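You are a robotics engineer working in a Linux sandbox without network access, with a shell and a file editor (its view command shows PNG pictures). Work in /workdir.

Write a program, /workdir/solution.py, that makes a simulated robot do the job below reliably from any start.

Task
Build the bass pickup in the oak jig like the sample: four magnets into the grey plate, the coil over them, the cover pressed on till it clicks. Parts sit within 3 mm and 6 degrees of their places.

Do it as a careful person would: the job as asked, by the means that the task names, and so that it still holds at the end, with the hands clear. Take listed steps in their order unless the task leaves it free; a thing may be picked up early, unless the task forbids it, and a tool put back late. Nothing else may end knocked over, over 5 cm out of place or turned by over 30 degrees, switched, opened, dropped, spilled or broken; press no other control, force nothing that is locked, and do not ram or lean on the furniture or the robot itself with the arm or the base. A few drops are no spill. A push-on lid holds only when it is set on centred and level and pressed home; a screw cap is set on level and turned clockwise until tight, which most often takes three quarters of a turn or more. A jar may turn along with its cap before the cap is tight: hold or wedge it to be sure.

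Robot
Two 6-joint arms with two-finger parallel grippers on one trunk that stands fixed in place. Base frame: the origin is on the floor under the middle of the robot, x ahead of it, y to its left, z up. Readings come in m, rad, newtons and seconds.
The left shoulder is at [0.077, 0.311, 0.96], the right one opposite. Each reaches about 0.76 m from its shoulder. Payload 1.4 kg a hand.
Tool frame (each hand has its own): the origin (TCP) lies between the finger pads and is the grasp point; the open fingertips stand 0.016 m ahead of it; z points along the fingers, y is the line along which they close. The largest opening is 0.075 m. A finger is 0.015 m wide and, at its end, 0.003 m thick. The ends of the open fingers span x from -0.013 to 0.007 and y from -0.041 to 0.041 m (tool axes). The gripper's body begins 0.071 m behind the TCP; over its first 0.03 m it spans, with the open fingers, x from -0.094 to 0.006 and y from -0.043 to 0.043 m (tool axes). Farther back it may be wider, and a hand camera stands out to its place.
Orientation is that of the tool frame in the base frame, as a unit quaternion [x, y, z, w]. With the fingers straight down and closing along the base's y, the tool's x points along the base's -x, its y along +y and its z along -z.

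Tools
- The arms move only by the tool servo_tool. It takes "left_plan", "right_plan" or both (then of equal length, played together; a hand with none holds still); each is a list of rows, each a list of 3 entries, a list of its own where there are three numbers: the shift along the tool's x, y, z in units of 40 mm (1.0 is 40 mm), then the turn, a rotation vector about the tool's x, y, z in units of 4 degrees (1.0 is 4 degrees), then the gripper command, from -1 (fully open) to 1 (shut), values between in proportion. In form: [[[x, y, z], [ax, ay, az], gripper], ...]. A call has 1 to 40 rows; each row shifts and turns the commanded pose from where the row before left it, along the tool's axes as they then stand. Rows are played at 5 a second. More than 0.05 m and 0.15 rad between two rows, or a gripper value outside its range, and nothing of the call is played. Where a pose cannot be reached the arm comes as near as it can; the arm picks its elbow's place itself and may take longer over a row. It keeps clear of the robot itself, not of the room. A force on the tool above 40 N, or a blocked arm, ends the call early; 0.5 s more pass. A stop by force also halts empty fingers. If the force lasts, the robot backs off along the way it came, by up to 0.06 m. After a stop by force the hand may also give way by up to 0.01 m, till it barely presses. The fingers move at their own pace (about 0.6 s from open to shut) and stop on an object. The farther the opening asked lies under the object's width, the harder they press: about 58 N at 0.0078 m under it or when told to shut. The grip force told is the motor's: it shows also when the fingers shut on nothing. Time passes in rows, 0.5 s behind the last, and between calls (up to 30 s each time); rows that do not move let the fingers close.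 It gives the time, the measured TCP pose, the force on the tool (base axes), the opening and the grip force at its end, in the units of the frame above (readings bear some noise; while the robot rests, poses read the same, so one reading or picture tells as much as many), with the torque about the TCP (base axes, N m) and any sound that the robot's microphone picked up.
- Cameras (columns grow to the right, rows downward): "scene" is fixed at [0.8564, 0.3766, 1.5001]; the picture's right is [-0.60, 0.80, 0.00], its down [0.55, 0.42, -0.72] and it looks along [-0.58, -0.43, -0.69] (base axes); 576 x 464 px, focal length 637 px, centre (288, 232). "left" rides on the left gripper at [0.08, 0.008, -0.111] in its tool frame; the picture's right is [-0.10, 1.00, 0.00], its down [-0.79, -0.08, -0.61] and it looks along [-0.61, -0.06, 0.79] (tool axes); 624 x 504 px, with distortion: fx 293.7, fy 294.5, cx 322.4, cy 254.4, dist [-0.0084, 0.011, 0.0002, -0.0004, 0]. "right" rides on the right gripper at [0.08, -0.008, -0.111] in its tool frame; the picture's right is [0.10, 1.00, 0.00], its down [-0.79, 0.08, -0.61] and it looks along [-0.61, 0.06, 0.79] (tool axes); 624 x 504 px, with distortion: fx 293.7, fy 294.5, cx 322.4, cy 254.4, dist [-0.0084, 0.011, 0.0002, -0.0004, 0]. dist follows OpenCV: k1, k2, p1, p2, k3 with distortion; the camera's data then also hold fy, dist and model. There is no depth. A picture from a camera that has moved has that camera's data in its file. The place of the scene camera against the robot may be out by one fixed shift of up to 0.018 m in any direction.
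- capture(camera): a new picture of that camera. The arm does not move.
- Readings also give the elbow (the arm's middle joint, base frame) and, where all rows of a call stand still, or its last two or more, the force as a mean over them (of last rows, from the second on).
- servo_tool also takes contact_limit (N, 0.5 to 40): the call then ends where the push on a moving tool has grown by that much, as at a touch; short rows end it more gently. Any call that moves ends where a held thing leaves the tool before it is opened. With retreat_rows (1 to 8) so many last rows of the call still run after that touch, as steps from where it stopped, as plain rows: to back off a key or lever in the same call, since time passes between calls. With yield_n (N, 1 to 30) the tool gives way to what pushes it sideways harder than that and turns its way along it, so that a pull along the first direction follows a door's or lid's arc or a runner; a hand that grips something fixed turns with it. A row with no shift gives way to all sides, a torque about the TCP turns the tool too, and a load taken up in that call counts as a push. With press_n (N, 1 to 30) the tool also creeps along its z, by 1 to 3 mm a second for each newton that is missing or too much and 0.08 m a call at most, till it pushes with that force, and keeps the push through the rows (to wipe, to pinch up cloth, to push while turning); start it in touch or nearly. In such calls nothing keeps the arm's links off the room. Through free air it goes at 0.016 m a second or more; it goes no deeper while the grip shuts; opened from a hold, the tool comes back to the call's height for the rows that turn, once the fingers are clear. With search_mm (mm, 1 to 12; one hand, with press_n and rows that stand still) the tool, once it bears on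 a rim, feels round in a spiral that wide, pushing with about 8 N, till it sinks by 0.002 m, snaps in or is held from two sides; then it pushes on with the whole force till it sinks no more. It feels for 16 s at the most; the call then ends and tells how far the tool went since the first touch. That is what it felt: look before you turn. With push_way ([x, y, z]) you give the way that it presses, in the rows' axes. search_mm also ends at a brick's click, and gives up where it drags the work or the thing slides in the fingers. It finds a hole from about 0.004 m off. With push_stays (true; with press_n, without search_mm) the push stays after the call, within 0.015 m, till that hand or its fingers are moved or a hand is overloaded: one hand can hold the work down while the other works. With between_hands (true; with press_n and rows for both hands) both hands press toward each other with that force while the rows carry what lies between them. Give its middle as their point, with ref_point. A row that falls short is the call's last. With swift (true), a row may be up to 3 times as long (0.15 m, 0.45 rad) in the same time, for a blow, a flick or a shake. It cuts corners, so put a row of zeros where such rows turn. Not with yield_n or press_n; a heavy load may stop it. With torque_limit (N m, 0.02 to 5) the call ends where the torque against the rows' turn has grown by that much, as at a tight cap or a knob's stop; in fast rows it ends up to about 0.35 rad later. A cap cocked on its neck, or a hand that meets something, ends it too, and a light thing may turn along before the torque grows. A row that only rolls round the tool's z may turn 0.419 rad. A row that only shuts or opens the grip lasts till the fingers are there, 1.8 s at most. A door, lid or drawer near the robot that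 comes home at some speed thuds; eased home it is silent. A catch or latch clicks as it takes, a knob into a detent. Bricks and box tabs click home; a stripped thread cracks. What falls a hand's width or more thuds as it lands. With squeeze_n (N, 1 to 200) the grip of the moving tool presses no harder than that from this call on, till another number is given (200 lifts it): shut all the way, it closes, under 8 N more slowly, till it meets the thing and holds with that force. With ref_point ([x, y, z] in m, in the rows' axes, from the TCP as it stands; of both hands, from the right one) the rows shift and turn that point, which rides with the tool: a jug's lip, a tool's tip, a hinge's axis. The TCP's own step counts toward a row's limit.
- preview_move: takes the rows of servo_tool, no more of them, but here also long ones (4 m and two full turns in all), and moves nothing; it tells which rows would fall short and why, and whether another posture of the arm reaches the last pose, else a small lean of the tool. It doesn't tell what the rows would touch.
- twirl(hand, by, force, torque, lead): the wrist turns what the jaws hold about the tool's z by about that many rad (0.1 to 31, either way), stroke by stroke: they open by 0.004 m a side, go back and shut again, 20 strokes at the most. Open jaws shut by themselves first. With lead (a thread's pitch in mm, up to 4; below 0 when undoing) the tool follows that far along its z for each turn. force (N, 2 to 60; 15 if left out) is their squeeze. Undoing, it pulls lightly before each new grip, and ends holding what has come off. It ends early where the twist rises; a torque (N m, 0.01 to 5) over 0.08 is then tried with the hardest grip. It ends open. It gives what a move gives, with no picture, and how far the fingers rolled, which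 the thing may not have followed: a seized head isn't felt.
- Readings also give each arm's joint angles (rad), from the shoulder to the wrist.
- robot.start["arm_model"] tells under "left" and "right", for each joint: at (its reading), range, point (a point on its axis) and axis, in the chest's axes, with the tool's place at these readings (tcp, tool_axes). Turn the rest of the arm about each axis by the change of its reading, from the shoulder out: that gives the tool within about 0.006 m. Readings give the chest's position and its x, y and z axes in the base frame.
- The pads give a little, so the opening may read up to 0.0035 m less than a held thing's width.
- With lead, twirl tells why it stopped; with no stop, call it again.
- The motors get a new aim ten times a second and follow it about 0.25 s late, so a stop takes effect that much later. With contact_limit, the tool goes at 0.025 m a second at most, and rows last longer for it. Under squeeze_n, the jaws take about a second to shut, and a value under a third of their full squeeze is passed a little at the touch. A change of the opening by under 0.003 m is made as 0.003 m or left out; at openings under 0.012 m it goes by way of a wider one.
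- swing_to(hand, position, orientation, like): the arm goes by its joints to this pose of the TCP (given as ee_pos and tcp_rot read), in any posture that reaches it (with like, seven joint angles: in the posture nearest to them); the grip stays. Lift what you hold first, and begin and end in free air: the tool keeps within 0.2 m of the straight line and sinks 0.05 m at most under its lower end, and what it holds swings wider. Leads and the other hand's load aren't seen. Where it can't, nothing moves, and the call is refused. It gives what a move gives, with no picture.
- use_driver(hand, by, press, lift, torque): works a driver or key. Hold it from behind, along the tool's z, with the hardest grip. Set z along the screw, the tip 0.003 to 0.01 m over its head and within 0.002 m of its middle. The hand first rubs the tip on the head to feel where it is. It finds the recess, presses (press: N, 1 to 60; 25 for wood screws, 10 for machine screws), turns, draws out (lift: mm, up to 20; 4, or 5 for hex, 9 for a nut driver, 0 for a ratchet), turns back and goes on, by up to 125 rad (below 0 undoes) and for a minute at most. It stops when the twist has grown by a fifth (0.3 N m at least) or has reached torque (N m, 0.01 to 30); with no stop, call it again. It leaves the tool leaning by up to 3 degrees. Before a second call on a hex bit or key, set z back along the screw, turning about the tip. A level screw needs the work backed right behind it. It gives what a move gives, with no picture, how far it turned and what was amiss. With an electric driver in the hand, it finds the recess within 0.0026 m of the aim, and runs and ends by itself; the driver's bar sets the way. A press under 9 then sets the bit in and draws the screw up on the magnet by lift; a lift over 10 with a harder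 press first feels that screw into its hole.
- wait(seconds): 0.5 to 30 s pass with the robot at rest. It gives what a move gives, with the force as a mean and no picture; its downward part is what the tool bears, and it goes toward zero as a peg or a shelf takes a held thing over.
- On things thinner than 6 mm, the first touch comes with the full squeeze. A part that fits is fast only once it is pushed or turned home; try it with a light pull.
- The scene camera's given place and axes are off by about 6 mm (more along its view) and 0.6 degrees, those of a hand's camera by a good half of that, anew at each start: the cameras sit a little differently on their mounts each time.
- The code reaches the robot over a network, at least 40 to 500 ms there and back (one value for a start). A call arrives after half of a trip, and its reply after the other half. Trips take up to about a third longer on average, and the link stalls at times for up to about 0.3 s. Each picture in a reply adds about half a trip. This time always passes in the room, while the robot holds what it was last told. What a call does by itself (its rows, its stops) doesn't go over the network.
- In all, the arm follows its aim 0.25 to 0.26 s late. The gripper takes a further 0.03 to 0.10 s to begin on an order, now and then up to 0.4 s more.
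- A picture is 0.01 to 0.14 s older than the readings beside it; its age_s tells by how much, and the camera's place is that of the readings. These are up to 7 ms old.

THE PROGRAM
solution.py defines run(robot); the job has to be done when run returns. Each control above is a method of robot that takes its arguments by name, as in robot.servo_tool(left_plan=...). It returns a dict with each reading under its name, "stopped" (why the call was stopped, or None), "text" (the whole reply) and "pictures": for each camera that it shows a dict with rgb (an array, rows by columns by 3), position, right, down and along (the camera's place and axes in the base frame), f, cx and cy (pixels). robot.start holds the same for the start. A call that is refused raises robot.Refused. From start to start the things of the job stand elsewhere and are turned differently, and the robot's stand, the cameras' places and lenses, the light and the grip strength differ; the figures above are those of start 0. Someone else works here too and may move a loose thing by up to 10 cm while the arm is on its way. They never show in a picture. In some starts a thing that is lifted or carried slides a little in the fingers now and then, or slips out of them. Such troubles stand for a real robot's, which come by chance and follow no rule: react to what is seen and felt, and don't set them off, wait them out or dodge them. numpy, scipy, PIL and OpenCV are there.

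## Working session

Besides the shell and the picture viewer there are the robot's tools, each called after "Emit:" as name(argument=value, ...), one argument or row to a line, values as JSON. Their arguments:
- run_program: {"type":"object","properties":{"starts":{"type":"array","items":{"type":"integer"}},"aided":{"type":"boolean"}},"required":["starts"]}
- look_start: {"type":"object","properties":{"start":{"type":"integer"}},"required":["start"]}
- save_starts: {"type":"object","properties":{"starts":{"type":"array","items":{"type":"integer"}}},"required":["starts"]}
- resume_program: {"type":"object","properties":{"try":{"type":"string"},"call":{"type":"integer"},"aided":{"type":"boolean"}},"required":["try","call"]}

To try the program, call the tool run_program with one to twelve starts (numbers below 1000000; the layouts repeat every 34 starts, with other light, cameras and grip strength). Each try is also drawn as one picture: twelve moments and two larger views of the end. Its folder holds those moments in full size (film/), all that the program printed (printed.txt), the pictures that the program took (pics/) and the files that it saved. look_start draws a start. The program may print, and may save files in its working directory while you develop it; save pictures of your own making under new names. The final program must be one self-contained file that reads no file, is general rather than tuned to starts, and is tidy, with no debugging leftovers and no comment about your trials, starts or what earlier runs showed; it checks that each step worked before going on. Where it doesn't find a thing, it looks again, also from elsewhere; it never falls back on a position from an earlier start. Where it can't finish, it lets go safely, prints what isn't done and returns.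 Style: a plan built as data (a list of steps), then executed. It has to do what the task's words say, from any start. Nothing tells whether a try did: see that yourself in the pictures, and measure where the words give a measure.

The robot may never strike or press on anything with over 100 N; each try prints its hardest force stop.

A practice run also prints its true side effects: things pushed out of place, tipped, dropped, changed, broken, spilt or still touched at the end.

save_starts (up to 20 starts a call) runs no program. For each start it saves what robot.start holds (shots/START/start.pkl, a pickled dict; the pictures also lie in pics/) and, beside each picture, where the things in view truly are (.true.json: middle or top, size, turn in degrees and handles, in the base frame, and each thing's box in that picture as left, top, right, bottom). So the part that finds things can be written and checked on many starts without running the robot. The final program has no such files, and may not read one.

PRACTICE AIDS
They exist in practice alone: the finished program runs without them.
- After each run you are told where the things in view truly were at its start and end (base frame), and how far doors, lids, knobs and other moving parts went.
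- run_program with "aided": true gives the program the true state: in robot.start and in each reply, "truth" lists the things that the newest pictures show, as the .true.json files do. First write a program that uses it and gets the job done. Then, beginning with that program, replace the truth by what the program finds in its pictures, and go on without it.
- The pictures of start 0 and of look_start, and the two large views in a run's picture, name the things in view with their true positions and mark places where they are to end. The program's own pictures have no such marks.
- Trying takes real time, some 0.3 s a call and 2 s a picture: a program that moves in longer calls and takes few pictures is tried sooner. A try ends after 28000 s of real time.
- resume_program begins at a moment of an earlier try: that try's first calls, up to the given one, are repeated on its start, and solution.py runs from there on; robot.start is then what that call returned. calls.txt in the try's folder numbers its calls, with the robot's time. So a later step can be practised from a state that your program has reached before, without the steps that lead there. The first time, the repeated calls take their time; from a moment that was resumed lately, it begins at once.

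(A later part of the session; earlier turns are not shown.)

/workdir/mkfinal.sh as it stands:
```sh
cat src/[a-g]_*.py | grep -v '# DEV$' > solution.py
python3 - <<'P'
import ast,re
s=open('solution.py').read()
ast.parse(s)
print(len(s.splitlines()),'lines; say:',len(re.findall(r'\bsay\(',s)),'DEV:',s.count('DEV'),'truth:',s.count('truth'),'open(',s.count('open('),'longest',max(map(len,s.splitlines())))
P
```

```bash
cd /workdir && sed -n 860,1270p solution.py
```

```text
}


@dataclass
class Entry:
    """How one kind of part goes into its seat."""
    first: float                # height over the seat at which it first has to fit
    hover: float                # and at which it is aimed
    urge: float                 # how far the soft arm is urged on when the part meets something


ENTRIES = {
    MAGNET: Entry(HOLE_DEPTH, 10 * MM, 3.5 * MM),
    COIL: Entry(15.5 * MM, 24 * MM, 2 * MM),
    COVER: Entry(12 * MM, 18 * MM, 2.5 * MM),
}


@dataclass
class Posture:
    """One way for a hand to stand at a part."""
    cost: float
    turn: np.ndarray            # from the part's own frame to the one in which it is held
    opening: float


def postures(arm, bench, things, hold, frame, grasps):
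    """For each grasp, the easiest posture in which this arm has the part at that frame."""
    shape, openings = hold.shape, hold.width + np.array(hold.plays) * MM
    yaw, tilt = (grid.ravel() * DEG for grid in np.meshgrid(np.arange(0, 360, 10 if shape.round else 180), hold.tilts))
    foot = pose((0, 0, -shape.size[2]))
    turns = foot @ level((0, 0, 0), yaw) @ pose(turn=np.outer(tilt, (1, 0, 0))) @ inverse(foot)
    turns = raised(turns, np.abs(tilt) * shape.size[1] / 2)
    tools = frame @ turns @ grasps[:, None]
    room = np.minimum(*(arm.chain.room(arm.calibration.joints(raised(tools, height))) + allowance
                        for height, allowance in ((0, 0), (28 * MM, 0.03))))
    things = [thing for thing in things if thing.top > apply(frame, shape.shell)[:, 2].min() + HOLE_DEPTH + 1 * MM]
    costs = np.full(room.shape + openings.shape, np.inf)
    fine = room > 0.03
    for index, opening in enumerate(openings):
        gaps = bench.gaps(tools[fine], hand_surface(opening), things)
        cramped = 3 * np.sum((1 - np.minimum(gaps / (9 * MM), 1)) ** 2, -1) + 0.4 * index
        costs[fine, index] = np.where(gaps.min(-1) > 0, cramped + 2 * (gaps.min(-1) < 1 * MM), np.inf)
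    costs += (3 * (1 - np.minimum(room / 0.3, 1)) ** 2 - 0.2 * np.minimum(room, 0.6) + (tilt / (7 * DEG)) ** 2)[..., None]
    best = [np.unravel_index(cost.argmin(), cost.shape) for cost in costs]
    return [Posture(cost[i, j], turns[i], openings[j]) for cost, (i, j) in zip(costs, best)]


@dataclass
class Transfer:
    """One way to take a part from one place to another."""
    cost: float
    arm: Arm
    hold: Hold
    grasp: np.ndarray
    take: Posture
    put: Posture


@dataclass
class Load:
    """A part in the fingers."""
    shape: Shape
    hold: Hold
    seat: np.ndarray            # its pose in the tool frame


class Hunt:
    """Tells where to try a part next that has not gone in, along the fingers' width and across it."""

    OFFSETS = np.array(list(itertools.product(range(-20, 21), range(-12, 13)))) * 0.2 * MM
    CATCH = np.array([1.7, 1.4]) * MM       # from how far off a part still slides into its seat

    def __init__(self, grasp):
        self.offset = np.array([1.3 * MM * grasp[2, 0], 0])     # a hand that leans tends to overshoot along its fingers
        self.odds = 1 / (1 + np.sum(((self.OFFSETS - self.offset) / [1.8 * MM, 0.8 * MM]) ** 2, 1)) ** 1.5

    def rule_out(self, misses):
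        """The seat is unlikely to be where the part has been: this far from the offset that was tried."""
        for miss in misses:
            self.odds *= 1 - 0.6 * np.exp(-np.linalg.norm((self.OFFSETS - self.offset - miss) / self.CATCH, axis=1) ** 3)
        self.offset = self.OFFSETS[self.odds.argmax()]

# ---------------------------------------------------------------- looking about

PARTS = {COIL: 1, COVER: 1, MAGNET: 4}
SEATS = {0: MAGNET, 1: MAGNET, 2: MAGNET, 3: MAGNET, "coil": COIL, "cover": COVER}
OVERVIEWS = (((0.43, 0.28, -90), (0.41, 0.2, 0), (0.43, 0.12, 90), (0.43, 0.0, 70)),       # x, y outward, yaw of the hand
             ((0.52, 0.3, 60), (0.33, 0.26, -60), (0.33, 0.08, -30), (0.5, 0.14, -50)))


class Lookout:
    """Moves the arms over the bench, and keeps track of what is on it."""

    def __init__(self, robot):
        self.robot = robot
        self.arms = [Arm(robot, hand) for hand in HANDS]
        self.world, self.bench = World(), Bench(self.arms[0].chain.points[0])
        self.jig = self.sample = None
        self.loose = []         # parts that lie about
        self.put = {}           # parts that were put into the jig, by their seats
        self.fitted = {}        # those of them that showed there at the last look
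        self.working = None     # the arm that is over the bench

    @property
    def things(self):
        return [thing for thing in (self.jig, self.sample, *self.loose, *self.fitted.values()) if thing]

    @property
    def fallen(self):
        return [thing for thing in self.loose if thing.askew]

    @property
    def cocked(self):
        """The holes in which a magnet leans so far that the coil would not go over it."""
        holes = [] if "coil" in self.fitted else list(self.fitted)
        return [hole for hole in holes if np.linalg.norm(self.fitted[hole].xy - self.seat(hole)[:2, 3]) > 2.2 * MM]

    def seat(self, name):
        """Where a part belongs."""
        shape = SEATS[name]
        if shape is MAGNET:
            return self.jig.pose @ pose((HOLES[name], 0, shape.size[2] - HOLE_DEPTH))
        holes = apply(self.jig.pose, np.outer(HOLES, (1, 0, 0)))[:, :2]
        offsets = np.array([self.put[hole].xy if hole in self.put else holes[hole] for hole in range(4)]) - holes
        offsets[np.linalg.norm(offsets, axis=1) > 1.5 * MM] = 0     # an upright magnet cannot be so far off
        common = np.median(offsets, 0)      # the plate has play in the jig, a magnet hardly any in the plate
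        tops = holes + np.clip(offsets, common - 0.6 * MM, common + 0.6 * MM)
        along = HOLES @ tops
        return level((*tops.mean(0), PLATE + shape.size[2]), np.arctan2(along[1], along[0]))

    def seated(self, name):
        """A part as it lies when it has just been put into this seat."""
        return Thing(SEATS[name], raised(self.seat(name), PROUD if name == "cover" else 0))

    def missing(self, shape):
        """How many things of this shape are not accounted for."""
        return PARTS.get(shape, 1) - sum(thing.shape is shape for thing in self.things)

    def forget(self, thing):
        self.loose = [other for other in self.loose if other is not thing]
        self.put, self.fitted = ({name: other for name, other in seats.items() if other is not thing}
                                 for seats in (self.put, self.fitted))

    def travel(self, arm, goal, grip=None):
        """Goes to these joint angles in an arch that is high enough for all that is in the way."""
        points = hand_surface(max(arm.opening, grip or 0))
        if arm.load:
            points = np.vstack([points, apply(arm.load.seat, arm.load.shape.shell)])
        share = (1 - np.cos(np.linspace(0, np.pi, 25)))[:, None] / 2
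        arch = np.sqrt(np.sin(np.pi * share)) * [0, -1, 0, 0, 0, 0]
        paths = np.array([arm.joints + (goal - arm.joints) * share + height * arch for height in np.arange(0, 0.6, 0.05)])
        paths = np.clip(paths, arm.chain.low + 0.01, arm.chain.high - 0.01)
        tools = arm.calibration.tool(paths)
        gaps = self.bench.gaps(tools, points, self.things).min(-1)
        run = np.r_[0, np.cumsum(np.linalg.norm(np.diff(apply(tools[0], points), axis=0), axis=-1).max(-1))]
        wanted = np.minimum(25 * MM, np.minimum(gaps[0, 0] + 0.3 * run, gaps[0, -1] + 0.3 * (run[-1] - run)))
        path = paths[np.argmax(np.minimum((gaps - wanted).min(-1), -1 * MM))]
        path = path[[4, 8, 12, 16, 20, 24]] if run[-1] > 40 * MM else path[[12, 24]]
        way = np.clip((path[-1] - path[-2]) / 0.01, -1, 1)
        path[-1] += np.abs(way) * arm.leads(way)
        arm.play(path, grip, rest=2)

    def park(self, arm):
        side = np.sign(arm.chain.points[0, 1])
        self.travel(arm, arm.chain.solve(level((0.22, 0.47 * side, 1.0)) @ pointing_down()), None if arm.load else 20 * MM)
        arm.swing(arm.aim)
        self.working = None

    def call_in(self, arm):
        """Makes way for this arm."""
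        if self.working not in (None, arm):
            self.park(self.working)
        self.working = arm

    def look_at(self, point, distance, arms=None, yaw=None, earlier=(), target=None):
        """Points a hand camera steeply at a spot, from another side than the earlier views; yaw is a wish for the hand."""
        yaws, leans, further = (grid.ravel() for grid in np.meshgrid(
            np.arange(-150, 151, 15) * DEG, np.arange(-40, 41, 10) * DEG, (0, 0.2)))
        self.bench.map(self.things)
        options = []
        for arm in arms or self.arms:
            cameras = level((0, 0, 0), yaws) @ pointing_down(leans) @ arm.calibration.mount
            rays = cameras[:, :3, :3] @ np.array([0, -0.35, 0.937])
            cameras[:, :3, 3] = point - distance * (1 + further[:, None]) * rays
            tools = cameras @ inverse(arm.calibration.mount)
            joints = arm.calibration.joints(tools)
            gaps = self.bench.gaps(tools, hand_surface(arm.opening), self.things).min(-1)
            cost = np.arccos(-rays[:, 2]) + 2 * further + 0.25 * (arm is not self.working)
            cost += 0 if yaw is None else 0.5 * np.abs(yaws - yaw)
            for view in earlier:
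                cost += np.exp(-np.sum((cameras - view.camera)[:, :3, 3] ** 2, 1) / (0.4 * distance) ** 2)
            cost[(arm.chain.room(joints) < 0.08) | (gaps < 20 * MM)] = np.inf
            options.append((cost.min(), arm, joints[cost.argmin()]))
        cost, arm, joints = min(options, key=lambda option: option[0])
        if not np.isfinite(cost):
            return None
        self.call_in(arm)
        self.travel(arm, joints, 20 * MM)
        return self.observe(arm, target=target, reach=20 * MM)

    def mask(self, view, thing, load=None):
        """What the hand, its load and taller things hide of a thing."""
        seen, floor = inverse(view.camera), thing.top + thing.shape.points[:, 2].min()
        solids = [apply(inverse(view.calibration.mount) @ load.seat, load.shape.shell)] if load else []
        for other in self.things:
            shell = apply(seen, np.maximum(apply(other.pose, other.shape.shell), [-np.inf, -np.inf, floor]))
            if other.top > thing.top + 0.5 * MM and shell[:, 2].min() > 0.02:
                solids.append(shell)
        return view.picture.hidden(solids)

    def spot(self, view, thing, reach, load=None):
        """Looks for a thing near its known place: None if that is out of view, else its sighting or False."""
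        picture, in_jig = view.picture, thing.top > PLATE + 10 * MM and not thing.askew
        shape = COVER_IN_JIG if in_jig and thing.shape is COVER else thing.shape
        frame = inverse(view.camera) @ thing.pose
        distance = np.linalg.norm(frame[:3, 3])
        if distance > 0.45 or view.camera[2, 3] - thing.top < 0.2 * distance or frame[2, 3] < 0.5 * distance:
            return None
        mask = self.mask(view, thing, load)
        _, _, facing, visible = picture.outline(shape, frame, mask)
        if visible.sum() < (0.2 if shape is JIG else 0.6) * facing.sum():
            return None
        if reach and not in_jig:
            yaws = [0] if shape.round else np.arange(-6, 7, 3) * DEG
            matches = [match for match in picture.search(shape, frame, (reach, reach), yaws, mask) if match[0] > 0.4]
            if not matches:
                return False
            frame = max(matches, key=lambda match: match[0] - 0.2 * np.linalg.norm((match[1] - frame)[:3, 3]) / reach)[1]
        doubt = shape.doubt * (3 if thing.askew else 1)
        starts = frame @ COVER_PLAY if shape is COVER_IN_JIG else [frame]
        sighting = max((picture.fit(shape, start, doubt, mask) for start in starts), key=lambda fit: fit.found)
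        proof = shape.proof if in_jig or thing in self.things else 0.86 if shape.round else 0.78
        return sighting if sighting.found > proof else False

    def sight(self, view, thing, reach, load=None):
        """Measures a thing in a view, and tells whether it shows there."""
        sighting = thing not in view.sightings and self.spot(view, thing, reach, load)
        if sighting:
            self.world.accept(view, thing, sighting)
        return thing in view.sightings

    def observe(self, arm, loose=1.0, target=None, reach=14 * MM):
        """Takes a picture and measures the known things in it; a target is sought within the given reach."""
        view = arm.look(loose)
        steady = sum(other.calibration is view.calibration and self.jig in other.sightings for other in self.world.views) > 2
        for thing in self.things + ([] if target in self.things + [None] else [target]):
            if self.jig and (view.sightings or thing is not self.sample):
                span = (0 if steady else 25 * MM) if thing is self.jig else reach if thing is target else 7 * MM
                self.sight(view, thing, span, arm.load)
        arm.stray = view.stray
        if view.sightings and not arm.load:
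            self.bench.carve(view)
        return view

    def find_jig(self, views):
        """Searches the whole bench for the jig."""
        centre = level((0.5, 0, PLATE))
        for view in views:
            picture, mask = view.picture, view.picture.hidden([])
            for _, frame, scale in picture.search(JIG, inverse(view.camera) @ centre, (0.22, 0.33),
                                                  np.arange(0, 180, 5) * DEG, mask, (0.94, 1, 1.06), 1.6 * MM)[:3]:
                frame[:3, 3] /= scale
                sighting = picture.fit(JIG, frame, np.array([0.05] * 3 + [5 * MM] * 3), mask, 5)
                if sighting.seen > 0.8 and sighting.found > 0.82:
                    frame = view.camera @ sighting.pose
                    self.jig = Thing(JIG, level((*frame[:2, 3], PLATE), yaw_of(frame) % np.pi))
                    self.world.accept(view, self.jig, sighting)
                    return

    def anchor(self, view):
        """Measures the jig in a view whose pose is still rough."""
        picture, mask = view.picture, view.picture.hidden([])
        for _, frame, scale in picture.search(JIG, inverse(view.camera) @ self.jig.pose, (45 * MM, 45 * MM),
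                                              np.arange(-9, 10, 3) * DEG, mask, np.arange(0.88, 1.13, 0.04))[:1]:
            frame[:3, 3] /= scale
            sighting = picture.fit(JIG, frame, np.array([0.05] * 3 + [5 * MM] * 3), mask, 5)
            if sighting.seen > 0.7 and sighting.found > 0.8:
                self.world.accept(view, self.jig, sighting)

    def overview(self, arm, spots):
        side = np.sign(arm.chain.points[0, 1])
        views = [self.look_at(np.array([x, y * side, PLATE]), 0.29, [arm], yaw * side * DEG) for x, y, yaw in spots]
        return [view for view in views if view]

    def calibrate(self):
        """Finds the jig and calibrates both arms on it and on their own fingers; gives the views taken."""
        for arm in self.arms:
            arm.find_fingers(Picture(self.robot.start["pictures"][arm.hand]))
            self.park(arm)
        views = {arm: [] for arm in self.arms}
        for spots, arm in itertools.product(OVERVIEWS, self.arms):
            if not self.jig or not views[arm]:
                new = self.overview(arm, spots)
                for view in new:
                    arm.find_fingers(view.picture)
                views[arm] += new
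                if not self.jig:
                    self.find_jig(new)
        if not self.jig:
            raise Trouble("the jig is nowhere to be seen")
        for arm in self.arms[::-1]:
            close = []
            for distance in (0.25, 0.22):
                close += filter(None, [self.look_at(self.jig.pose[:3, 3], distance, [arm], earlier=close)])
            views[arm] += close
            for view in views[arm][::-1]:
                if self.jig not in view.sightings:
                    self.anchor(view)
                self.bench.carve(view)
        return sum(views.values(), [])

    def hints(self, view, shape):
        """What looks like a thing of this shape on the bench, each as (how much so, its pose to the camera)."""
        if shape not in view.hints:
            picture, mask = view.picture, view.picture.hidden([])
            region = level((*self.jig.xy + [-0.06, 0.03], TABLE + shape.size[2]))
            yaws = [0] if shape.round else np.arange(0, 180, 4) * DEG
            view.hints[shape] = []
            for score, frame, _ in picture.search(shape, inverse(view.camera) @ region, (0.22, 0.35), yaws, mask)[:14]:
                if score > 0.45 and np.linalg.norm(frame[:3, 3]) < 0.45:
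                    sighting = picture.fit(shape, frame, shape.doubt, mask)
                    dull = shape is MAGNET and not picture.bright_disc(sighting.pose)
                    view.hints[shape].append((score * sighting.found ** 2 * sighting.seen * (0.3 if dull else 1), frame))
        return view.hints[shape]

    def confirm(self, thing, views, looks=2, arms=None):
        """Looks at a thing from close by, and if it does not show, from elsewhere; the views join the given ones."""
        own = []
        for _ in range(looks):
            view = self.look_at(thing.pose[:3, 3], 0.19 if thing.shape.round else 0.22, arms, earlier=own, target=thing)
            if view:
                own.append(view)
                views.append(view)
                if thing in view.sightings:
                    return True
        return False

    def may_lean(self, thing):
        """Whether a part that was lost on the way seems to touch another thing, so that it need not lie level."""
        foot = apply(thing.pose, thing.shape.shell) * [1, 1, 0]
        gap = min(self.bench.gap(other, foot).min() for other in self.things)
        return self.put and not thing.shape.round and gap < 3 * MM

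    def find(self, shape, views):
        """Checks the likeliest places in these views till no thing of this shape is missing."""
        failed = []
        while self.missing(shape) > 0 and len(failed) < 3:
            hints = [(rating, Thing(shape, view.camera @ frame))
                     for view in views for rating, frame in self.hints(view, shape)]
            hints = [(rating, thing) for rating, thing in hints
                     if all(self.bench.gap(other, np.r_[thing.xy, 0][None])[0] > 4 * MM for other in self.things + failed)]
            ratings = [rating + 0.5 * sum(more for more, other in hints if np.linalg.norm(other.xy - thing.xy) < 9 * MM)
                       for rating, thing in hints]
            if max(ratings, default=0) < 0.3:
                return
            thing = hints[np.argmax(ratings)][1]
            if not self.confirm(thing, views) or self.may_lean(thing):
                failed.append(thing)
                continue
            for view in views:
                if view in self.world.views:
                    self.sight(view, thing, 7 * MM)
            if shape is SAMPLE:
                self.sample = thing
            else:
                self.loose.append(thing)

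    def find_askew(self, shape, views):
        """Looks for a part that has fallen onto something, by the pose that suits all these views best."""
        def rests(thing):
            shell = apply(thing.pose, shape.shell)
            gaps = [self.bench.gap(other, shell).min() for other in self.things]
            return abs(min(shell[:, 2].min() - TABLE, *gaps)) < 8 * MM

        tilts = pose(turn=np.array(list(itertools.product((0, -25, 25), (0, -14, 14), [0]))) * DEG)
        guesses = []
        for view in views:
            mask = view.picture.hidden([])
            for (_, frame), tilt, nearer in itertools.product(self.hints(view, shape)[:2], tilts, (0.04, 0.11, 0.18)):
                start = pose(-nearer * frame[:3, 3]) @ frame @ tilt
                sighting = view.picture.fit(shape, start, np.array([0.15] * 3 + [8 * MM] * 3), mask, 6)
                guesses.append((sighting.found * sighting.seen, Thing(shape, view.camera @ sighting.pose, askew=True)))
        guesses.sort(key=lambda guess: -guess[0])
        things = [thing for rating, thing in guesses if rating > 0.5 and rests(thing)][:24]
        support = [sum(sighting.found for view in views if (sighting := self.spot(view, thing, 6 * MM))) for thing in things]
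        if max(support, default=0) > 1:
            thing = things[np.argmax(support)]
            sightings = sum(self.sight(view, thing, 6 * MM) for view in views if view in self.world.views)
            if sightings and self.confirm(thing, views):
                self.loose.append(thing)

    def shows_seated(self, view, thing):
        """Whether a part shows in its seat; a magnet's end has to be about as bright as those of its neighbours."""
        if not self.sight(view, thing, 0):
            return False
        ends = [np.median(view.picture.shades(inverse(view.camera) @ other.pose, 1 * MM, 2.5 * MM))
                for other in (thing, *self.put.values()) if other.shape is MAGNET and other in view.sightings]
        return thing.shape is not MAGNET or ends[0] > 0.55 * max(ends)

    def guesses(self, name, views):
        """Where the part for this seat may be: where it was put, and for a magnet wherever its end has leant to since."""
        yield self.put.get(name) or self.seated(name)
        if name in self.put and SEATS[name] is MAGNET:
            ends = [Thing(MAGNET, view.camera @ frame) for view in views for _, frame, _ in view.picture.search(
                MAGNET, inverse(view.camera) @ self.seat(name), (8 * MM, 8 * MM), [0], view.picture.hidden([]))[:1]]
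            yield from (one for one, other in itertools.combinations(ends, 2) if np.linalg.norm(one.xy - other.xy) < 2 * MM)

    def inspect(self, wanted=frozenset(SEATS)):
        """Looks at the jig from one side after another, till the wanted seats show filled; gives the views."""
        def filled(name):
```

```bash
cd /workdir && sed -n 1270,1680p solution.py
```

```text
        def filled(name):
            for thing in self.guesses(name, views):
                if sum(self.shows_seated(view, thing) for view in views) >= (1 if thing is self.put.get(name) else 2):
                    self.fitted[name] = self.put[name] = thing
                    return True
            return False

        views = []
        for _ in range(3):
            views += filter(None, [self.look_at(self.jig.pose[:3, 3], 0.21, earlier=views)])
            self.fitted = {}
            if "coil" in self.put and not filled("coil") and filled("cover"):       # it hides the other parts
                self.fitted = dict(self.put)
            elif all([filled(hole) for hole in range(4)]):
                filled("coil")
            if wanted <= set(self.fitted):
                break
        return views

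    def take_stock(self, views=()):
        """Finds out anew where all parts are, beginning with these views if there are any."""
        views = list(views)
        if not views:
            views = self.inspect()
            self.loose = [thing for thing in self.loose
                          if any(thing in view.sightings for view in views) or self.confirm(thing, views)]
        for spots, arm in [((), self.arms[0]), *itertools.product(OVERVIEWS[::-1], self.arms)]:
            views += self.overview(arm, spots)
            for shape in (SAMPLE, *PARTS):
                self.find(shape, views)
                if self.put and shape in (COIL, COVER) and self.missing(shape) > 0:
                    self.find_askew(shape, views)
                if self.fallen:     # it may hide parts in the jig till it is lifted off
                    self.fitted = dict(self.put)
                    return
            if all(self.missing(shape) <= 0 for shape in PARTS):
                return
        raise Trouble("not to be seen: " + ", ".join(shape.name for shape in PARTS if self.missing(shape) > 0))


# ---------------------------------------------------------------- handling the parts

class Job(Lookout):
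    """Takes the parts to their seats."""

    def __init__(self, robot):
        super().__init__(robot)
        self.area = None        # corners of the part of the bench where things were found
        self.order = None       # the holes in the order in which they are filled
        self.setbacks = 0       # failures since the last success; they vary the choice of posture
        self.presses = 0        # how often the cover has been pressed
        self.chance = np.random.default_rng(0)
        self.jammed = self.clicked = self.clear = False

    def survey(self):
        self.take_stock([] if self.jig else self.calibrate())
        places = np.array([thing.xy for thing in self.things])
        self.area = places.min(0), places.max(0)
        self.bench.map(self.things)
        hold, hardness = replace(HOLDS[MAGNET][0], shifts=(0,)), []
        for hole, neighbour in ((3, 2), (0, 1)):
            others = [*filter(None, (self.jig, self.sample)), Thing(MAGNET, self.seat(neighbour))]
            ways = [postures(arm, self.bench, others, hold, self.seat(hole), hold.grasps()[0]) for arm in self.arms]
            hardness.append(min(way.cost for way in itertools.chain(*ways)))
        self.order = (0, 1, 2, 3) if hardness[0] < hardness[1] else (3, 2, 1, 0)

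    def transfer(self, thing, source, goal):
        """The best way to take a part from one frame to another."""
        others = [other for other in self.things if other is not thing]
        ways = []
        for arm, hold in itertools.product(self.arms, HOLDS[thing.shape]):
            grasps, awkward = hold.grasps()
            extras = awkward + 0.2 * (arm is not self.working) + 0.5 * self.setbacks * self.chance.random(len(grasps))
            takes, puts = (postures(arm, self.bench, others, hold, frame, grasps) for frame in (source, goal))
            ways += [Transfer(0.7 * take.cost + put.cost + extra, arm, hold, grasp, take, put)
                     for grasp, take, put, extra in zip(grasps, takes, puts, extras)]
        return min(ways, key=lambda way: way.cost)

    def free_spots(self, shape, others):
        """Poses on the bench with room for a part beside these things, among the places where things were found."""
        (near, right), (_, left) = self.area
        xs, ys = np.arange(near, self.jig.xy[0], 15 * MM), np.arange(right, left, 15 * MM)
        spots = np.array(list(itertools.product(xs, ys, [TABLE])))
        space = np.min([self.bench.gap(other, spots) for other in others], 0) - shape.size[0] / 2
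        merit = np.minimum(space, 40 * MM) - 0.15 * np.linalg.norm(spots[:, :2] - [max(0.38, near + 0.02), 0], axis=1)
        chosen = []
        for spot in spots[np.argsort(-merit)][space[np.argsort(-merit)] > 6 * MM]:
            if len(chosen) < 4 and all(np.linalg.norm(spot - other) > 50 * MM for other in chosen):
                chosen.append(spot)
        yaws = [0] if shape.round else np.arange(0, 180, 30) * DEG
        return [level(spot + [0, 0, shape.size[2]], yaw) for spot in chosen for yaw in yaws]

    def aim_at(self, arm, target, points, accuracy, tries, watch=None):
        """Repeats a descent onto target() till these points of the tool arrive within the accuracy; gives the last view."""
        for turn in range(tries):
            arm.descend(target(), watch.pose[:3, 2] if watch else np.array([0, 0, 1]))
            view = self.observe(arm, target=watch)
            miss = apply(arm.tool, points) - apply(target(), points)
            close = np.linalg.norm(miss[:, :2], axis=1).max() < accuracy and abs(miss[:, 2].mean()) < 2 * MM
            arm.learn(target(), 0.3 if close else 0.6 if turn == 0 else 0.45)
            if close:
                break
        return view

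    def pick(self, thing, way):
        arm, shape = way.arm, thing.shape
        tips = np.array([[0, 0, 11 * MM]])
        above = shape.size[2] - way.hold.tips + 5 * MM
        play = way.take.opening - way.hold.width

        def target(height=0.0):
            return thing.pose @ raised(way.take.turn @ way.grasp, height)

        views = []
        self.confirm(thing, views, 1, [arm])
        for other in self.loose:
            near = min(np.linalg.norm(other.xy - spot.xy) for spot in (thing, self.jig)) < 0.17
            if near and not any(other in view.sightings for view in views) and not self.confirm(other, views):
                raise Trouble(f"a {other.shape.name} is no longer where it was")
        self.call_in(arm)
        self.travel(arm, arm.along(target(above + 15 * MM)), way.take.opening)
        self.observe(arm, target=thing)
        view = self.aim_at(arm, lambda: target(above), tips, 0.3 * play, 4, thing)
        if thing in self.loose and thing not in view.sightings:
            self.travel(arm, arm.along(target(above + 15 * MM)))
            if thing not in self.observe(arm, target=thing).sightings:
                raise Trouble(f"the {shape.name} is no longer where it was")
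        self.aim_at(arm, target, tips, 2.2 * MM, 3, thing)
        arm.relax()
        arm.play(grip=0, rest=5)
        self.forget(thing)
        slip = as_six(way.grasp @ inverse(arm.tool) @ thing.pose @ way.take.turn)
        seat = inverse(way.grasp) @ motion(slip * [0, 1, 0, 1, 0, 1])     # the pads centre and square the part
        arm.load = Load(shape, way.hold, seat)
        arm.rise(35 * MM)

    def release(self, arm, opening):
        arm.relax()
        arm.load = None
        arm.play(grip=opening, rest=4)
        arm.rise(30 * MM)

    def set_down(self, arm, frame, posture):
        """Stands the part that the hand holds on the bench."""
        shape = arm.load.shape

        def target(height=0.0):
            return raised(frame @ posture.turn @ inverse(arm.load.seat), height)

        self.travel(arm, arm.along(target(28 * MM)))
        self.aim_at(arm, lambda: target(9 * MM), arm.load.seat[None, :3, 3], 4 * MM, 2)
        arm.sink(14 * MM)
        rest = arm.tool @ arm.load.seat
        thing = Thing(shape, level((*rest[:2, 3], frame[2, 3]), yaw_of(rest)))
        self.release(arm, posture.opening)
        self.loose.append(thing)
        if thing not in self.observe(arm, target=thing).sightings and not self.confirm(thing, []):
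            raise Trouble(f"the {shape.name} does not stand where it was put down")
        return thing

    def insert(self, way, name):
        """Lowers the part that the hand holds into its seat, and lets go."""
        arm, shape = way.arm, way.arm.load.shape
        entry = ENTRIES[shape]
        ends = apply(arm.load.seat, np.outer((-1, 1), (0 if shape.round else HOLES[-1], 0, 0)) - [0, 0, shape.size[2]])
        hunt = Hunt(way.grasp)

        def target(height):
            seat = self.seat(name)
            if shape is COVER:      # it has to fit over the coil as well as over the magnets
                seat = seat @ motion(as_six(inverse(seat) @ self.put["coil"].pose) * [0, 0, 0.6, 0.4, 0.6, 0])
            return raised(seat @ way.put.turn @ pose((*hunt.offset, 0)) @ inverse(arm.load.seat), height)

        def miss():
            return apply(arm.tool, ends) - apply(target(0), ends)

        def over_seat():
            return miss()[:, 2].mean()

        self.travel(arm, arm.along(target(max(entry.hover, 18 * MM) + 12 * MM)))
        self.observe(arm)
        for turn in range(6):
            self.aim_at(arm, lambda: target(entry.hover), ends, 0.9 * MM, 5)
            aimed, patience = miss(), 3
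            # Where the part stops short of its seat but not on the rim, a joint may only have stuck.
            while patience > 0 and (height := over_seat()) > 2 * MM and abs(height - entry.first) > 2.5 * MM:
                arm.sink(height + 2 * MM, entry.urge)
                if over_seat() > height - 1 * MM:
                    patience = patience - 1 if height > entry.first + 4.5 * MM else 0
            self.observe(arm, 3)
            # The cover has more play on the coil than on the magnets.
            off_centre = shape is COVER and np.linalg.norm(miss()[:, :2], axis=1).max() > 1.2 * MM
            if over_seat() > entry.first - 2.5 * MM:
                hunt.rule_out(np.mean([aimed, miss()], 1) @ (self.seat(name) @ way.put.turn)[:3, :2])
            elif not off_centre or turn > 2:
                self.release(arm, way.put.opening)
                return
            arm.relax()
            arm.rise(10 * MM)
        raise Trouble(f"the {shape.name} does not go in")

    def fit(self, name):
        """Brings a part into this seat, by way of a better place to take it from if need be."""
        shape, seat = SEATS[name], self.seat(name)
        self.bench.map(self.things)
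        choices = [(self.transfer(thing, thing.pose, seat), thing) for thing in self.loose if thing.shape is shape]
        if not choices:
            raise Trouble(f"no {shape.name} is at hand")
        way, thing = min(choices, key=lambda choice: choice[0].cost)
        if way.cost > 3.5 and (moved := self.shift(thing, seat, way.cost - 1.5)):
            thing, way = moved, self.transfer(moved, moved.pose, self.seat(name))
        self.place(thing, way, name)

    def shift(self, thing, seat, worth=np.inf):
        """Puts a part down where it is easier to take to its seat, if both moves cost less than that is worth."""
        relays = [(self.transfer(thing, thing.pose, spot), self.transfer(thing, spot, seat), spot)
                  for spot in self.free_spots(thing.shape, [other for other in self.things if other is not thing])]
        relays = [(cost, first, spot) for first, second, spot in relays if (cost := first.cost + second.cost) < worth]
        if not relays:
            return None
        _, way, spot = min(relays, key=lambda relay: relay[0])
        self.pick(thing, way)
        return self.set_down(way.arm, spot, way.put)

    def lay_flat(self):
        """Lifts a part that lies askew onto the bench, and looks at what was under it."""
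        thing = self.fallen[0]
        self.bench.map(self.things)
        if not self.shift(thing, self.seat(thing.shape.name)):
            raise Trouble(f"neither arm can take hold of the {thing.shape.name} where it has fallen")
        self.take_stock()

    def straighten(self):
        """Draws a magnet that leans out of its hole, and sets it in anew."""
        hole = self.cocked[0]
        magnet, seat = self.fitted[hole], self.seat(hole)
        rim = (inverse(magnet.pose) @ raised(seat, PLATE - seat[2, 3]))[:3, 3]
        lean = pose(turn=np.cross(rim / np.linalg.norm(rim), (0, 0, 1)))
        self.bench.map(self.things)
        way = self.transfer(magnet, magnet.pose @ lean, seat)
        way.take.turn = lean @ way.take.turn
        self.place(magnet, way, hole)

    def place(self, thing, way, name):
        """Takes a part into this seat, and checks that it and the parts before it show in their seats."""
        if not np.isfinite(way.cost):
            raise Trouble(f"neither arm can bring the {thing.shape.name} to the jig")
        self.pick(thing, way)
        self.insert(way, name)
        self.fitted[name] = self.put[name] = self.seated(name)
        wanted = set(self.fitted)
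        self.inspect(wanted)
        if not wanted <= set(self.fitted):
            raise Trouble(f"after the {thing.shape.name} went in, not all parts show in their seats")

    def cover_centred(self):
        """Whether the holes of the cover lie over the magnets, so that it can go home."""
        if self.clicked or self.jammed or "cover" not in self.fitted:
            return self.clicked
        holes = np.outer(HOLES, (1, 0, 0))
        off = apply(self.fitted["cover"].pose, holes) - apply(self.seat("cover"), holes)
        return np.linalg.norm(off[:, :2], axis=1).max() < 1.5 * MM

    def reseat_cover(self):
        """Lifts the cover off the magnets and sets it on anew."""
        cover = self.fitted["cover"]
        self.place(cover, self.transfer(cover, cover.pose, self.seat("cover")), "cover")
        self.jammed = False
        if not self.cover_centred():
            raise Trouble("the cover is not centred on the magnets")

    def press_posture(self):
        """The arm, tool pose, opening and way to push with which the cover is pressed with the least strain."""
        cover = self.fitted["cover"]
        yaws, leans, slants = (grid.ravel() for grid in np.meshgrid(
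            np.arange(0, 360, 15) * DEG, np.r_[-40:-4:4, 6:31:6] * DEG, (0, 0.1, 0.2)))
        spans = np.arange(7, 21) * MM
        xs, ys = np.abs(np.outer(np.sin(yaws), spans)), np.abs(np.outer(np.cos(yaws), spans))
        land = np.minimum(np.hypot(xs[..., None] - HOLES, ys[..., None]).min(-1) - 5 * MM, COVER.size[1] / 2 - ys)
        openings = 2 * spans[land.argmax(1)] - 3 * MM
        tips = np.outer(np.sign(leans), (-6 * MM, 0, 0)) + [0, 0, 16 * MM]
        tools = cover.pose @ level((0, 0, 0), yaws) @ pointing_down(leans) @ pose(-tips)
        others = [thing for thing in (self.sample, *self.loose) if thing]
        gaps = self.bench.gaps(tools, hand_surface(30 * MM), others).min(-1)
        options = []
        for arm in self.arms:
            outward = (cover.pose[:3, 3] - arm.chain.points[0]) * [1, 1, 0]
            pushes = np.outer(slants, outward / np.linalg.norm(outward)) - [0, 0, 1]
            joints = arm.calibration.joints(tools)
            room = np.minimum(arm.chain.room(joints), arm.chain.room(arm.calibration.joints(raised(tools, 28 * MM))) + 0.03)
            strain = 25 * arm.give(np.nan_to_num(joints), tips, (pushes[:, None] @ tools[:, :3, :3])[:, 0]) / arm.MOST_GIVE
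            cost = (np.sum(strain ** 2, 1) + 5 * slants ** 2 + (1 - np.minimum(room / 0.25, 1)) ** 2
                    + 0.3 * self.presses * self.chance.random(len(yaws)))
            best = np.where((room > 0.03) & (gaps > 10 * MM), cost, np.inf).argmin()
            if room[best] > 0.03 and gaps[best] > 10 * MM:
                stance = inverse(cover.pose) @ tools[best]
                options.append((cost[best], arm, stance, openings[best], tips[best], pushes[best]))
        if not options:
            raise Trouble("neither arm can press on the cover")
        return min(options, key=lambda option: option[0])[1:]

    def press_cover(self):
        """Presses on the cover beside the magnets, harder and harder, till it clicks."""
        cover = self.fitted["cover"]
        arm, stance, opening, tip, push = self.press_posture()
        self.presses += 1
        self.call_in(arm)
        self.travel(arm, arm.along(raised(cover.pose @ stance, 25 * MM)), opening)
        self.aim_at(arm, lambda: raised(cover.pose @ stance, 9 * MM), tip[None], 1.5 * MM, 3)
        arm.sink(15 * MM)
        try:
            for force in (10, 16, 20, 23, 25, 33):
                arm.press(tip, force * push)
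                if "snap" in arm.heard:
                    break
            arm.play([arm.joints], pace=0.4, rest=1)
        finally:
            self.clicked = "snap" in arm.heard
            self.jammed = not self.clicked
        arm.rise(30 * MM)
        if not self.clicked:
            raise Trouble("the cover does not click")

    def let_go(self):
        """Puts down what a hand still holds, and lifts it clear of the bench."""
        arm = self.working
        if arm:
            arm.relax()
            if not arm.load:
                arm.play(grip=max(arm.opening, 20 * MM), rest=4)
            arm.rise(30 * MM)
            if arm.load:
                shape, grasp = arm.load.shape, inverse(arm.load.seat)
                options = [(spot, *postures(arm, self.bench, self.things, arm.load.hold, spot, grasp[None]))
                           for spot in self.free_spots(shape, self.things)]
                options = [(spot, posture) for spot, posture in options if np.isfinite(posture.cost)]
                if not options:
                    raise Trouble(f"there is no room to put the {shape.name} down")
                self.set_down(arm, *min(options, key=lambda option: option[1].cost))

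    def withdraw(self):
        if self.working:
            self.park(self.working)
        self.clear = True

    def recover(self):
        self.setbacks += 1
        self.let_go()
        if self.order and not self.clicked:
            self.take_stock()


# ---------------------------------------------------------------- the plan

@dataclass
class Step:
    name: str
    work: Callable
    done: Callable


def plan(job):
    def filled(number):
        return job.order is not None and job.order[number] in job.fitted

    return [
        Step("find the jig and the parts", job.survey, lambda: job.order is not None),
        Step("lay a fallen part flat", job.lay_flat, lambda: not job.fallen),
        Step("stand a leaning magnet upright", job.straighten, lambda: not job.cocked),
        *(Step(f"set magnet {number + 1} into the plate", lambda number=number: job.fit(job.order[number]),
               lambda number=number: filled(number)) for number in range(4)),
        Step("lay the coil over the magnets", lambda: job.fit("coil"), lambda: "coil" in job.fitted),
        Step("set the cover on", lambda: job.fit("cover"), lambda: "cover" in job.fitted),
        Step("centre the cover", job.reseat_cover, job.cover_centred),
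        Step("press the cover till it clicks", job.press_cover, lambda: job.clicked),
        Step("take the hands clear", job.withdraw, lambda: job.clear),
    ]


def attempt(robot, work):
    """Does some work; tells whether that went without trouble."""
    try:
        work()
    except (Trouble, robot.Refused, ValueError) as trouble:
        print("Trouble:", trouble)
        return False
    return True


def run(robot):
    job = Job(robot)
    steps = plan(job)
    failures = Counter()
    while pending := [step for step in steps if not step.done()]:
        step = pending[0]
        if attempt(robot, step.work) and step.done():
            job.setbacks = 0
            continue
        failures[step.name] += 1
        if failures[step.name] > RETRIES:
            attempt(robot, job.let_go)
            attempt(robot, job.withdraw)
            print("Not done:", "; ".join(step.name for step in steps if not step.done()))
            return
        attempt(robot, job.recover)
```

```bash
cd /workdir && tail -c 200 src/e_bench.py | cat -A | tail -4; head -3 src/f_job.py | cat -A | cut -c1-80; tail -c 120 src/d_arm.py | cat -A | tail -4
python3 - <<'P'
import ast,re,collections
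s=open('solution.py').read()
t=ast.parse(s)
words=collections.Counter(re.findall(r'[A-Za-z_][A-Za-z_0-9]*',s))
names=set()
for n in ast.walk(t):
    if isinstance(n,(ast.FunctionDef,ast.ClassDef)): names.add(n.name)
    if isinstance(n,ast.Name) and isinstance(n.ctx,ast.Store): names.add(n.id)
    if isinstance(n,ast.Attribute) and isinstance(n.ctx,ast.Store): names.add(n.attr)
    if isinstance(n,ast.arg): names.add(n.arg)
    if isinstance(n,ast.alias): names.add((n.asname or n.name))
print([n for n in names if words[n]<2])
# attributes stored but never loaded
st={n.attr for n in ast.walk(t) if isinstance(n,ast.Attribute) and isinstance(n.ctx,ast.Store)}
ld={n.attr for n in ast.walk(t) if isinstance(n,ast.Attribute) and isinstance(n.ctx,ast.Load)}
print(st-ld)
for f in ast.walk(t):
    if isinstance(f,ast.FunctionDef):
        S={n.id for n in ast.walk(f) if isinstance(n,ast.Name) and isinstance(n.ctx,ast.Store)}|{a.arg for a in f.args.args}
        L={n.id for n in ast.walk(f) if isinstance(n,ast.Name) and isinstance(n.ctx,ast.Load)}
        u=S-L-{'_','self'}
        if u: print(f.name,u)
P
```

```text
   for miss in misses:$
            self.odds *= 1 - 0.6 * np.exp(-np.linalg.norm((self.OFFSETS - self.offset - miss) / self.CATCH, axis=1) ** 3)$
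        self.offset = self.OFFSETS[self.odds.argmax()]$
$
# ---------------------------------------------------------------- looking about
$
(goals), rcond=None)[0]$
            self.calibration.mount = inverse(told @ motion(error))$
        self.block(picture)$
$
[]
{'reply'}
```

```bash
cd /workdir && grep -n "\.reply" src/*.py | head; echo >> src/e_bench.py; python3 - <<'P'
import re
s=open('src/d_arm.py').read()
print([l for l in s.splitlines() if 'reply' in l])
P
```

```text
src/d_arm.py:28:        self.reply = reply
src/f_job.py:658:                say('  press', force, arm.reply.get(arm.hand + '_mean force'), (inverse(cover.pose) @ arm.tool @ np.r_[tip, 1])[:3] * 1000)  # DEV
['    def take(self, reply):', '        self.reply = reply', '        self.heard += str(reply.get("heard", ""))', '        self.joints = np.array(reply[self.hand + "_joint angles"])[Chain.USED]', '        self.opening = reply[self.hand + "_opening"]', '        return reply', '            reply = self.take(self.robot.servo_tool(**{self.hand + "_plan": rows[first:first + 40]}))', '            if reply["stopped"] or any("out of reach" in key for key in reply):']
```

```bash
cd /workdir && sed -i '28s/self.reply = reply$/self.reply = reply  # DEV/' src/d_arm.py && sh mkfinal.sh && grep -n -B3 -A2 "looking about" solution.py && cp solution.py old/sol_054_final.py && md5sum solution.py
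```

```text
1674 lines; say: 0 DEV: 0 truth: 0 open( 0 longest 125
940-        self.offset = self.OFFSETS[self.odds.argmax()]
941-
942-
943:# ---------------------------------------------------------------- looking about
944-
945-PARTS = {COIL: 1, COVER: 1, MAGNET: 4}
00f0af858fbcf0b5953af63014562c36  solution.py
```

Emit:
run_program(
  starts=[363,364,365,366,367,368],
  aided=false,
)

```text
start 363: the program ran to its end; ended at 676 s after 368 calls; force stops 0; side effects: none; picture: runs/054_start363/film.png
truly, at the start (base frame, m): copper coil middle [0.517, 0.081, 0.806], turned 29.0 degrees; rod magnet middle [0.452, -0.054, 0.81], turned -65.0 degrees; rod magnet middle [0.467, -0.201, 0.81], turned 150.0 degrees; rod magnet middle [0.531, -0.053, 0.81], turned -61.0 degrees; rod magnet middle [0.473, -0.083, 0.81], turned 50.0 degrees; black pickup cover middle [0.401, -0.096, 0.808], turned 93.0 degrees; grey bobbin plate middle [0.585, -0.15, 0.817], turned -90.0 degrees; mounted sample pickup middle [0.58, -0.3, 0.814], turned -90.0 degrees
truly, at the end (base frame, m): copper coil middle [0.585, -0.15, 0.827], turned 89.0 degrees; rod magnet middle [0.586, -0.14, 0.826], turned -62.0 degrees; rod magnet middle [0.585, -0.178, 0.826], turned 64.0 degrees; rod magnet middle [0.585, -0.121, 0.826], turned 67.0 degrees; black pickup cover middle [0.585, -0.15, 0.829], turned 90.0 degrees; mounted sample pickup middle [0.58, -0.3, 0.814], turned -90.0 degrees
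truly, parts that move: ink pad lid turns from 0 (shut) to 115 (open) degrees: -0 at the start, -0 to -0 on the way, -0 at the end

start 364: the program ran to its end; ended at 650 s after 320 calls; force stops 0; side effects: none; picture: runs/054_start364/film.png
truly, at the start (base frame, m): copper coil middle [0.468, 0.144, 0.806], turned 168.0 degrees; rod magnet middle [0.399, -0.04, 0.81], turned -100.0 degrees; rod magnet middle [0.46, -0.054, 0.81], turned 179.0 degrees; rod magnet middle [0.441, 0.023, 0.81], turned -35.0 degrees; rod magnet middle [0.479, -0.115, 0.81], turned -157.0 degrees; black pickup cover middle [0.432, -0.212, 0.808], turned 111.0 degrees; grey bobbin plate middle [0.535, -0.1, 0.817], turned -90.0 degrees; mounted sample pickup middle [0.53, -0.25, 0.814], turned -90.0 degrees; ink pad lid middle [0.635, -0.165, 0.814], turned to -0.0 degrees (shut 0.0, open 115.0); black ink pad middle [0.637, -0.165, 0.806], turned -90.0 degrees; rubber stamp middle [0.65, -0.06, 0.839], turned -90.0 degrees
truly, at the end (base frame, m): copper coil middle [0.536, -0.098, 0.827], turned -89.0 degrees; rod magnet middle [0.536, -0.071, 0.826], turned -121.0 degrees; rod magnet middle [0.536, -0.109, 0.826], turned -28.0 degrees; rod magnet middle [0.536, -0.128, 0.826], turned 106.0 degrees; rod magnet middle [0.536, -0.09, 0.826], turned 1.0 degrees; black pickup cover middle [0.535, -0.1, 0.829], turned -89.0 degrees; mounted sample pickup middle [0.53, -0.25, 0.814], turned -90.0 degrees
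truly, parts that move: ink pad lid turns from 0 (shut) to 115 (open) degrees: -0 at the start, -0 to -0 on the way, -0 at the end

start 365: the program ran to its end; ended at 479 s after 295 calls; force stops 0; side effects: none; picture: runs/054_start365/film.png
truly, at the start (base frame, m): copper coil middle [0.46, 0.208, 0.806], turned 66.0 degrees; rod magnet middle [0.321, 0.274, 0.81], turned -36.0 degrees; rod magnet middle [0.331, 0.074, 0.81], turned 145.0 degrees; rod magnet middle [0.398, 0.116, 0.81], turned 113.0 degrees; rod magnet middle [0.371, 0.074, 0.81], turned 26.0 degrees; black pickup cover middle [0.349, 0.221, 0.808], turned 21.0 degrees; mounted sample pickup middle [0.43, -0.1, 0.814], turned -90.0 degrees; mahogany offcut middle [0.63, -0.14, 0.822], turned -90.0 degrees; ink pad lid middle [0.535, -0.015, 0.814], turned to -0.0 degrees (shut 0.0, open 115.0); grey bobbin plate middle [0.435, 0.05, 0.817], turned -90.0 degrees; black ink pad middle [0.537, -0.015, 0.806], turned -90.0 degrees; rubber stamp middle [0.55, 0.09, 0.839], turned -90.0 degrees; maple finish sample middle [0.62, 0.27, 0.806], turned -86.0 degrees; white index card middle [0.58, 0.41, 0.8], turned -90.0 degrees; sanding block middle [0.71, -0.01, 0.815], turned 0.0 degrees
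truly, at the end (base frame, m): copper coil middle [0.433, 0.048, 0.827], turned 90.0 degrees; rod magnet middle [0.434, 0.04, 0.826], turned -133.0 degrees; rod magnet middle [0.434, 0.078, 0.826], turned 140.0 degrees; rod magnet middle [0.435, 0.021, 0.826], turned 48.0 degrees; rod magnet middle [0.434, 0.059, 0.826], turned 44.0 degrees; black pickup cover middle [0.435, 0.05, 0.829], turned -90.0 degrees
truly, parts that move: ink pad lid turns from 0 (shut) to 115 (open) degrees: -0 at the start, -0 to -0 on the way, -0 at the end

start 366: the program ran to its end; ended at 549 s after 313 calls; force stops 0; side effects: none; picture: runs/054_start366/film.png
truly, at the start (base frame, m): copper coil middle [0.55, 0.303, 0.806], turned -116.0 degrees; rod magnet middle [0.466, 0.128, 0.81], turned 160.0 degrees; rod magnet middle [0.405, 0.214, 0.81], turned 142.0 degrees; rod magnet middle [0.382, 0.108, 0.81], turned -102.0 degrees; rod magnet middle [0.431, 0.136, 0.81], turned 102.0 degrees; black pickup cover middle [0.42, -0.063, 0.808], turned -44.0 degrees; mounted sample pickup middle [0.53, -0.1, 0.814], turned -90.0 degrees; grey bobbin plate middle [0.535, 0.05, 0.817], turned -90.0 degrees; mahogany offcut middle [0.73, -0.14, 0.822], turned -90.0 degrees; ink pad lid middle [0.635, -0.015, 0.814], turned to -0.0 degrees (shut 0.0, open 115.0); black ink pad middle [0.637, -0.015, 0.806], turned -90.0 degrees; rubber stamp middle [0.65, 0.09, 0.839], turned -90.0 degrees
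truly, at the end (base frame, m): copper coil middle [0.536, 0.049, 0.827], turned 90.0 degrees; rod magnet middle [0.536, 0.021, 0.826], turned 134.0 degrees; rod magnet middle [0.536, 0.078, 0.826], turned 145.0 degrees; rod magnet middle [0.536, 0.04, 0.826], turned 108.0 degrees; rod magnet middle [0.536, 0.059, 0.826], turned -48.0 degrees; black pickup cover middle [0.535, 0.05, 0.829], turned -90.0 degrees
truly, parts that move: ink pad lid turns from 0 (shut) to 115 (open) degrees: -0 at the start, -0 to -0 on the way, -0 at the end; control plate volume knob turns from 0 (shut) to 300 (open) degrees: 0 at the start, 0 to 0 on the way, 0 at the end; control plate tone knob turns from 0 (shut) to 300 (open) degrees: 0 at the start, 0 to 0 on the way, 0 at the end

start 367: the program ran to its end; ended at 879 s after 551 calls; force stops 0; side effects: none; picture: runs/054_start367/film.png
truly, at the start (base frame, m): copper coil middle [0.392, -0.05, 0.806], turned 47.0 degrees; rod magnet middle [0.428, 0.076, 0.81], turned -38.0 degrees; rod magnet middle [0.377, 0.125, 0.81], turned 78.0 degrees; rod magnet middle [0.393, 0.041, 0.81], turned 16.0 degrees; rod magnet middle [0.36, 0.227, 0.81], turned 11.0 degrees; black pickup cover middle [0.515, 0.281, 0.808], turned 151.0 degrees; mounted sample pickup middle [0.48, -0.1, 0.814], turned -90.0 degrees; grey bobbin plate middle [0.485, 0.05, 0.817], turned -90.0 degrees; mahogany offcut middle [0.68, -0.14, 0.822], turned -90.0 degrees; ink pad lid middle [0.585, -0.015, 0.814], turned to -0.0 degrees (shut 0.0, open 115.0); black ink pad middle [0.587, -0.015, 0.806], turned -90.0 degrees; rubber stamp middle [0.6, 0.09, 0.839], turned -90.0 degrees
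truly, at the end (base frame, m): copper coil middle [0.484, 0.049, 0.827], turned 90.0 degrees; rod magnet middle [0.485, 0.078, 0.826], turned 171.0 degrees; rod magnet middle [0.485, 0.021, 0.826], turned -126.0 degrees; rod magnet middle [0.485, 0.059, 0.826], turned 40.0 degrees; rod magnet middle [0.485, 0.04, 0.826], turned 23.0 degrees; black pickup cover middle [0.485, 0.05, 0.829], turned 90.0 degrees
truly, parts that move: ink pad lid turns from 0 (shut) to 115 (open) degrees: -0 at the start, -0 to -0 on the way, -0 at the end; control plate volume knob turns from 0 (shut) to 300 (open) degrees: 0 at the start, 0 to 0 on the way, 0 at the end; control plate tone knob turns from 0 (shut) to 300 (open) degrees: 0 at the start, 0 to 0 on the way, 0 at the end
Trouble: the coil does not go in
Trouble: the coil is no longer where it was

start 368: the program ran to its end; ended at 586 s after 318 calls; force stops 0; side effects: none; picture: runs/054_start368/film.png
truly, at the start (base frame, m): copper coil middle [0.363, 0.079, 0.806], turned -125.0 degrees; rod magnet middle [0.273, -0.105, 0.81], turned 175.0 degrees; rod magnet middle [0.439, -0.002, 0.81], turned 138.0 degrees; rod magnet middle [0.395, 0.207, 0.81], turned 26.0 degrees; rod magnet middle [0.407, 0.009, 0.81], turned -166.0 degrees; black pickup cover middle [0.296, -0.196, 0.808], turned -93.0 degrees; grey bobbin plate middle [0.435, -0.1, 0.817], turned -90.0 degrees; mounted sample pickup middle [0.43, -0.25, 0.814], turned -90.0 degrees; ink pad lid middle [0.535, -0.165, 0.814], turned to -0.0 degrees (shut 0.0, open 115.0); rubber stamp middle [0.55, -0.06, 0.839], turned -90.0 degrees; black ink pad middle [0.537, -0.165, 0.806], turned -90.0 degrees; maple finish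 sample middle [0.62, 0.12, 0.806], turned -86.0 degrees; white index card middle [0.58, 0.26, 0.8], turned -90.0 degrees
truly, at the end (base frame, m): copper coil middle [0.435, -0.099, 0.827], turned -90.0 degrees; rod magnet middle [0.435, -0.09, 0.826], turned 92.0 degrees; rod magnet middle [0.435, -0.128, 0.826], turned -69.0 degrees; rod magnet middle [0.436, -0.071, 0.826], turned 147.0 degrees; rod magnet middle [0.436, -0.109, 0.826], turned -30.0 degrees; black pickup cover middle [0.435, -0.1, 0.829], turned -90.0 degrees; mounted sample pickup middle [0.43, -0.25, 0.814], turned -90.0 degrees
truly, parts that move: ink pad lid turns from 0 (shut) to 115 (open) degrees: -0 at the start, -0 to -0 on the way, -0 at the end; control plate volume knob turns from 0 (shut) to 300 (open) degrees: 0 at the start, 0 to 0 on the way, 0 at the end
Trouble: a coil is no longer where it was
```

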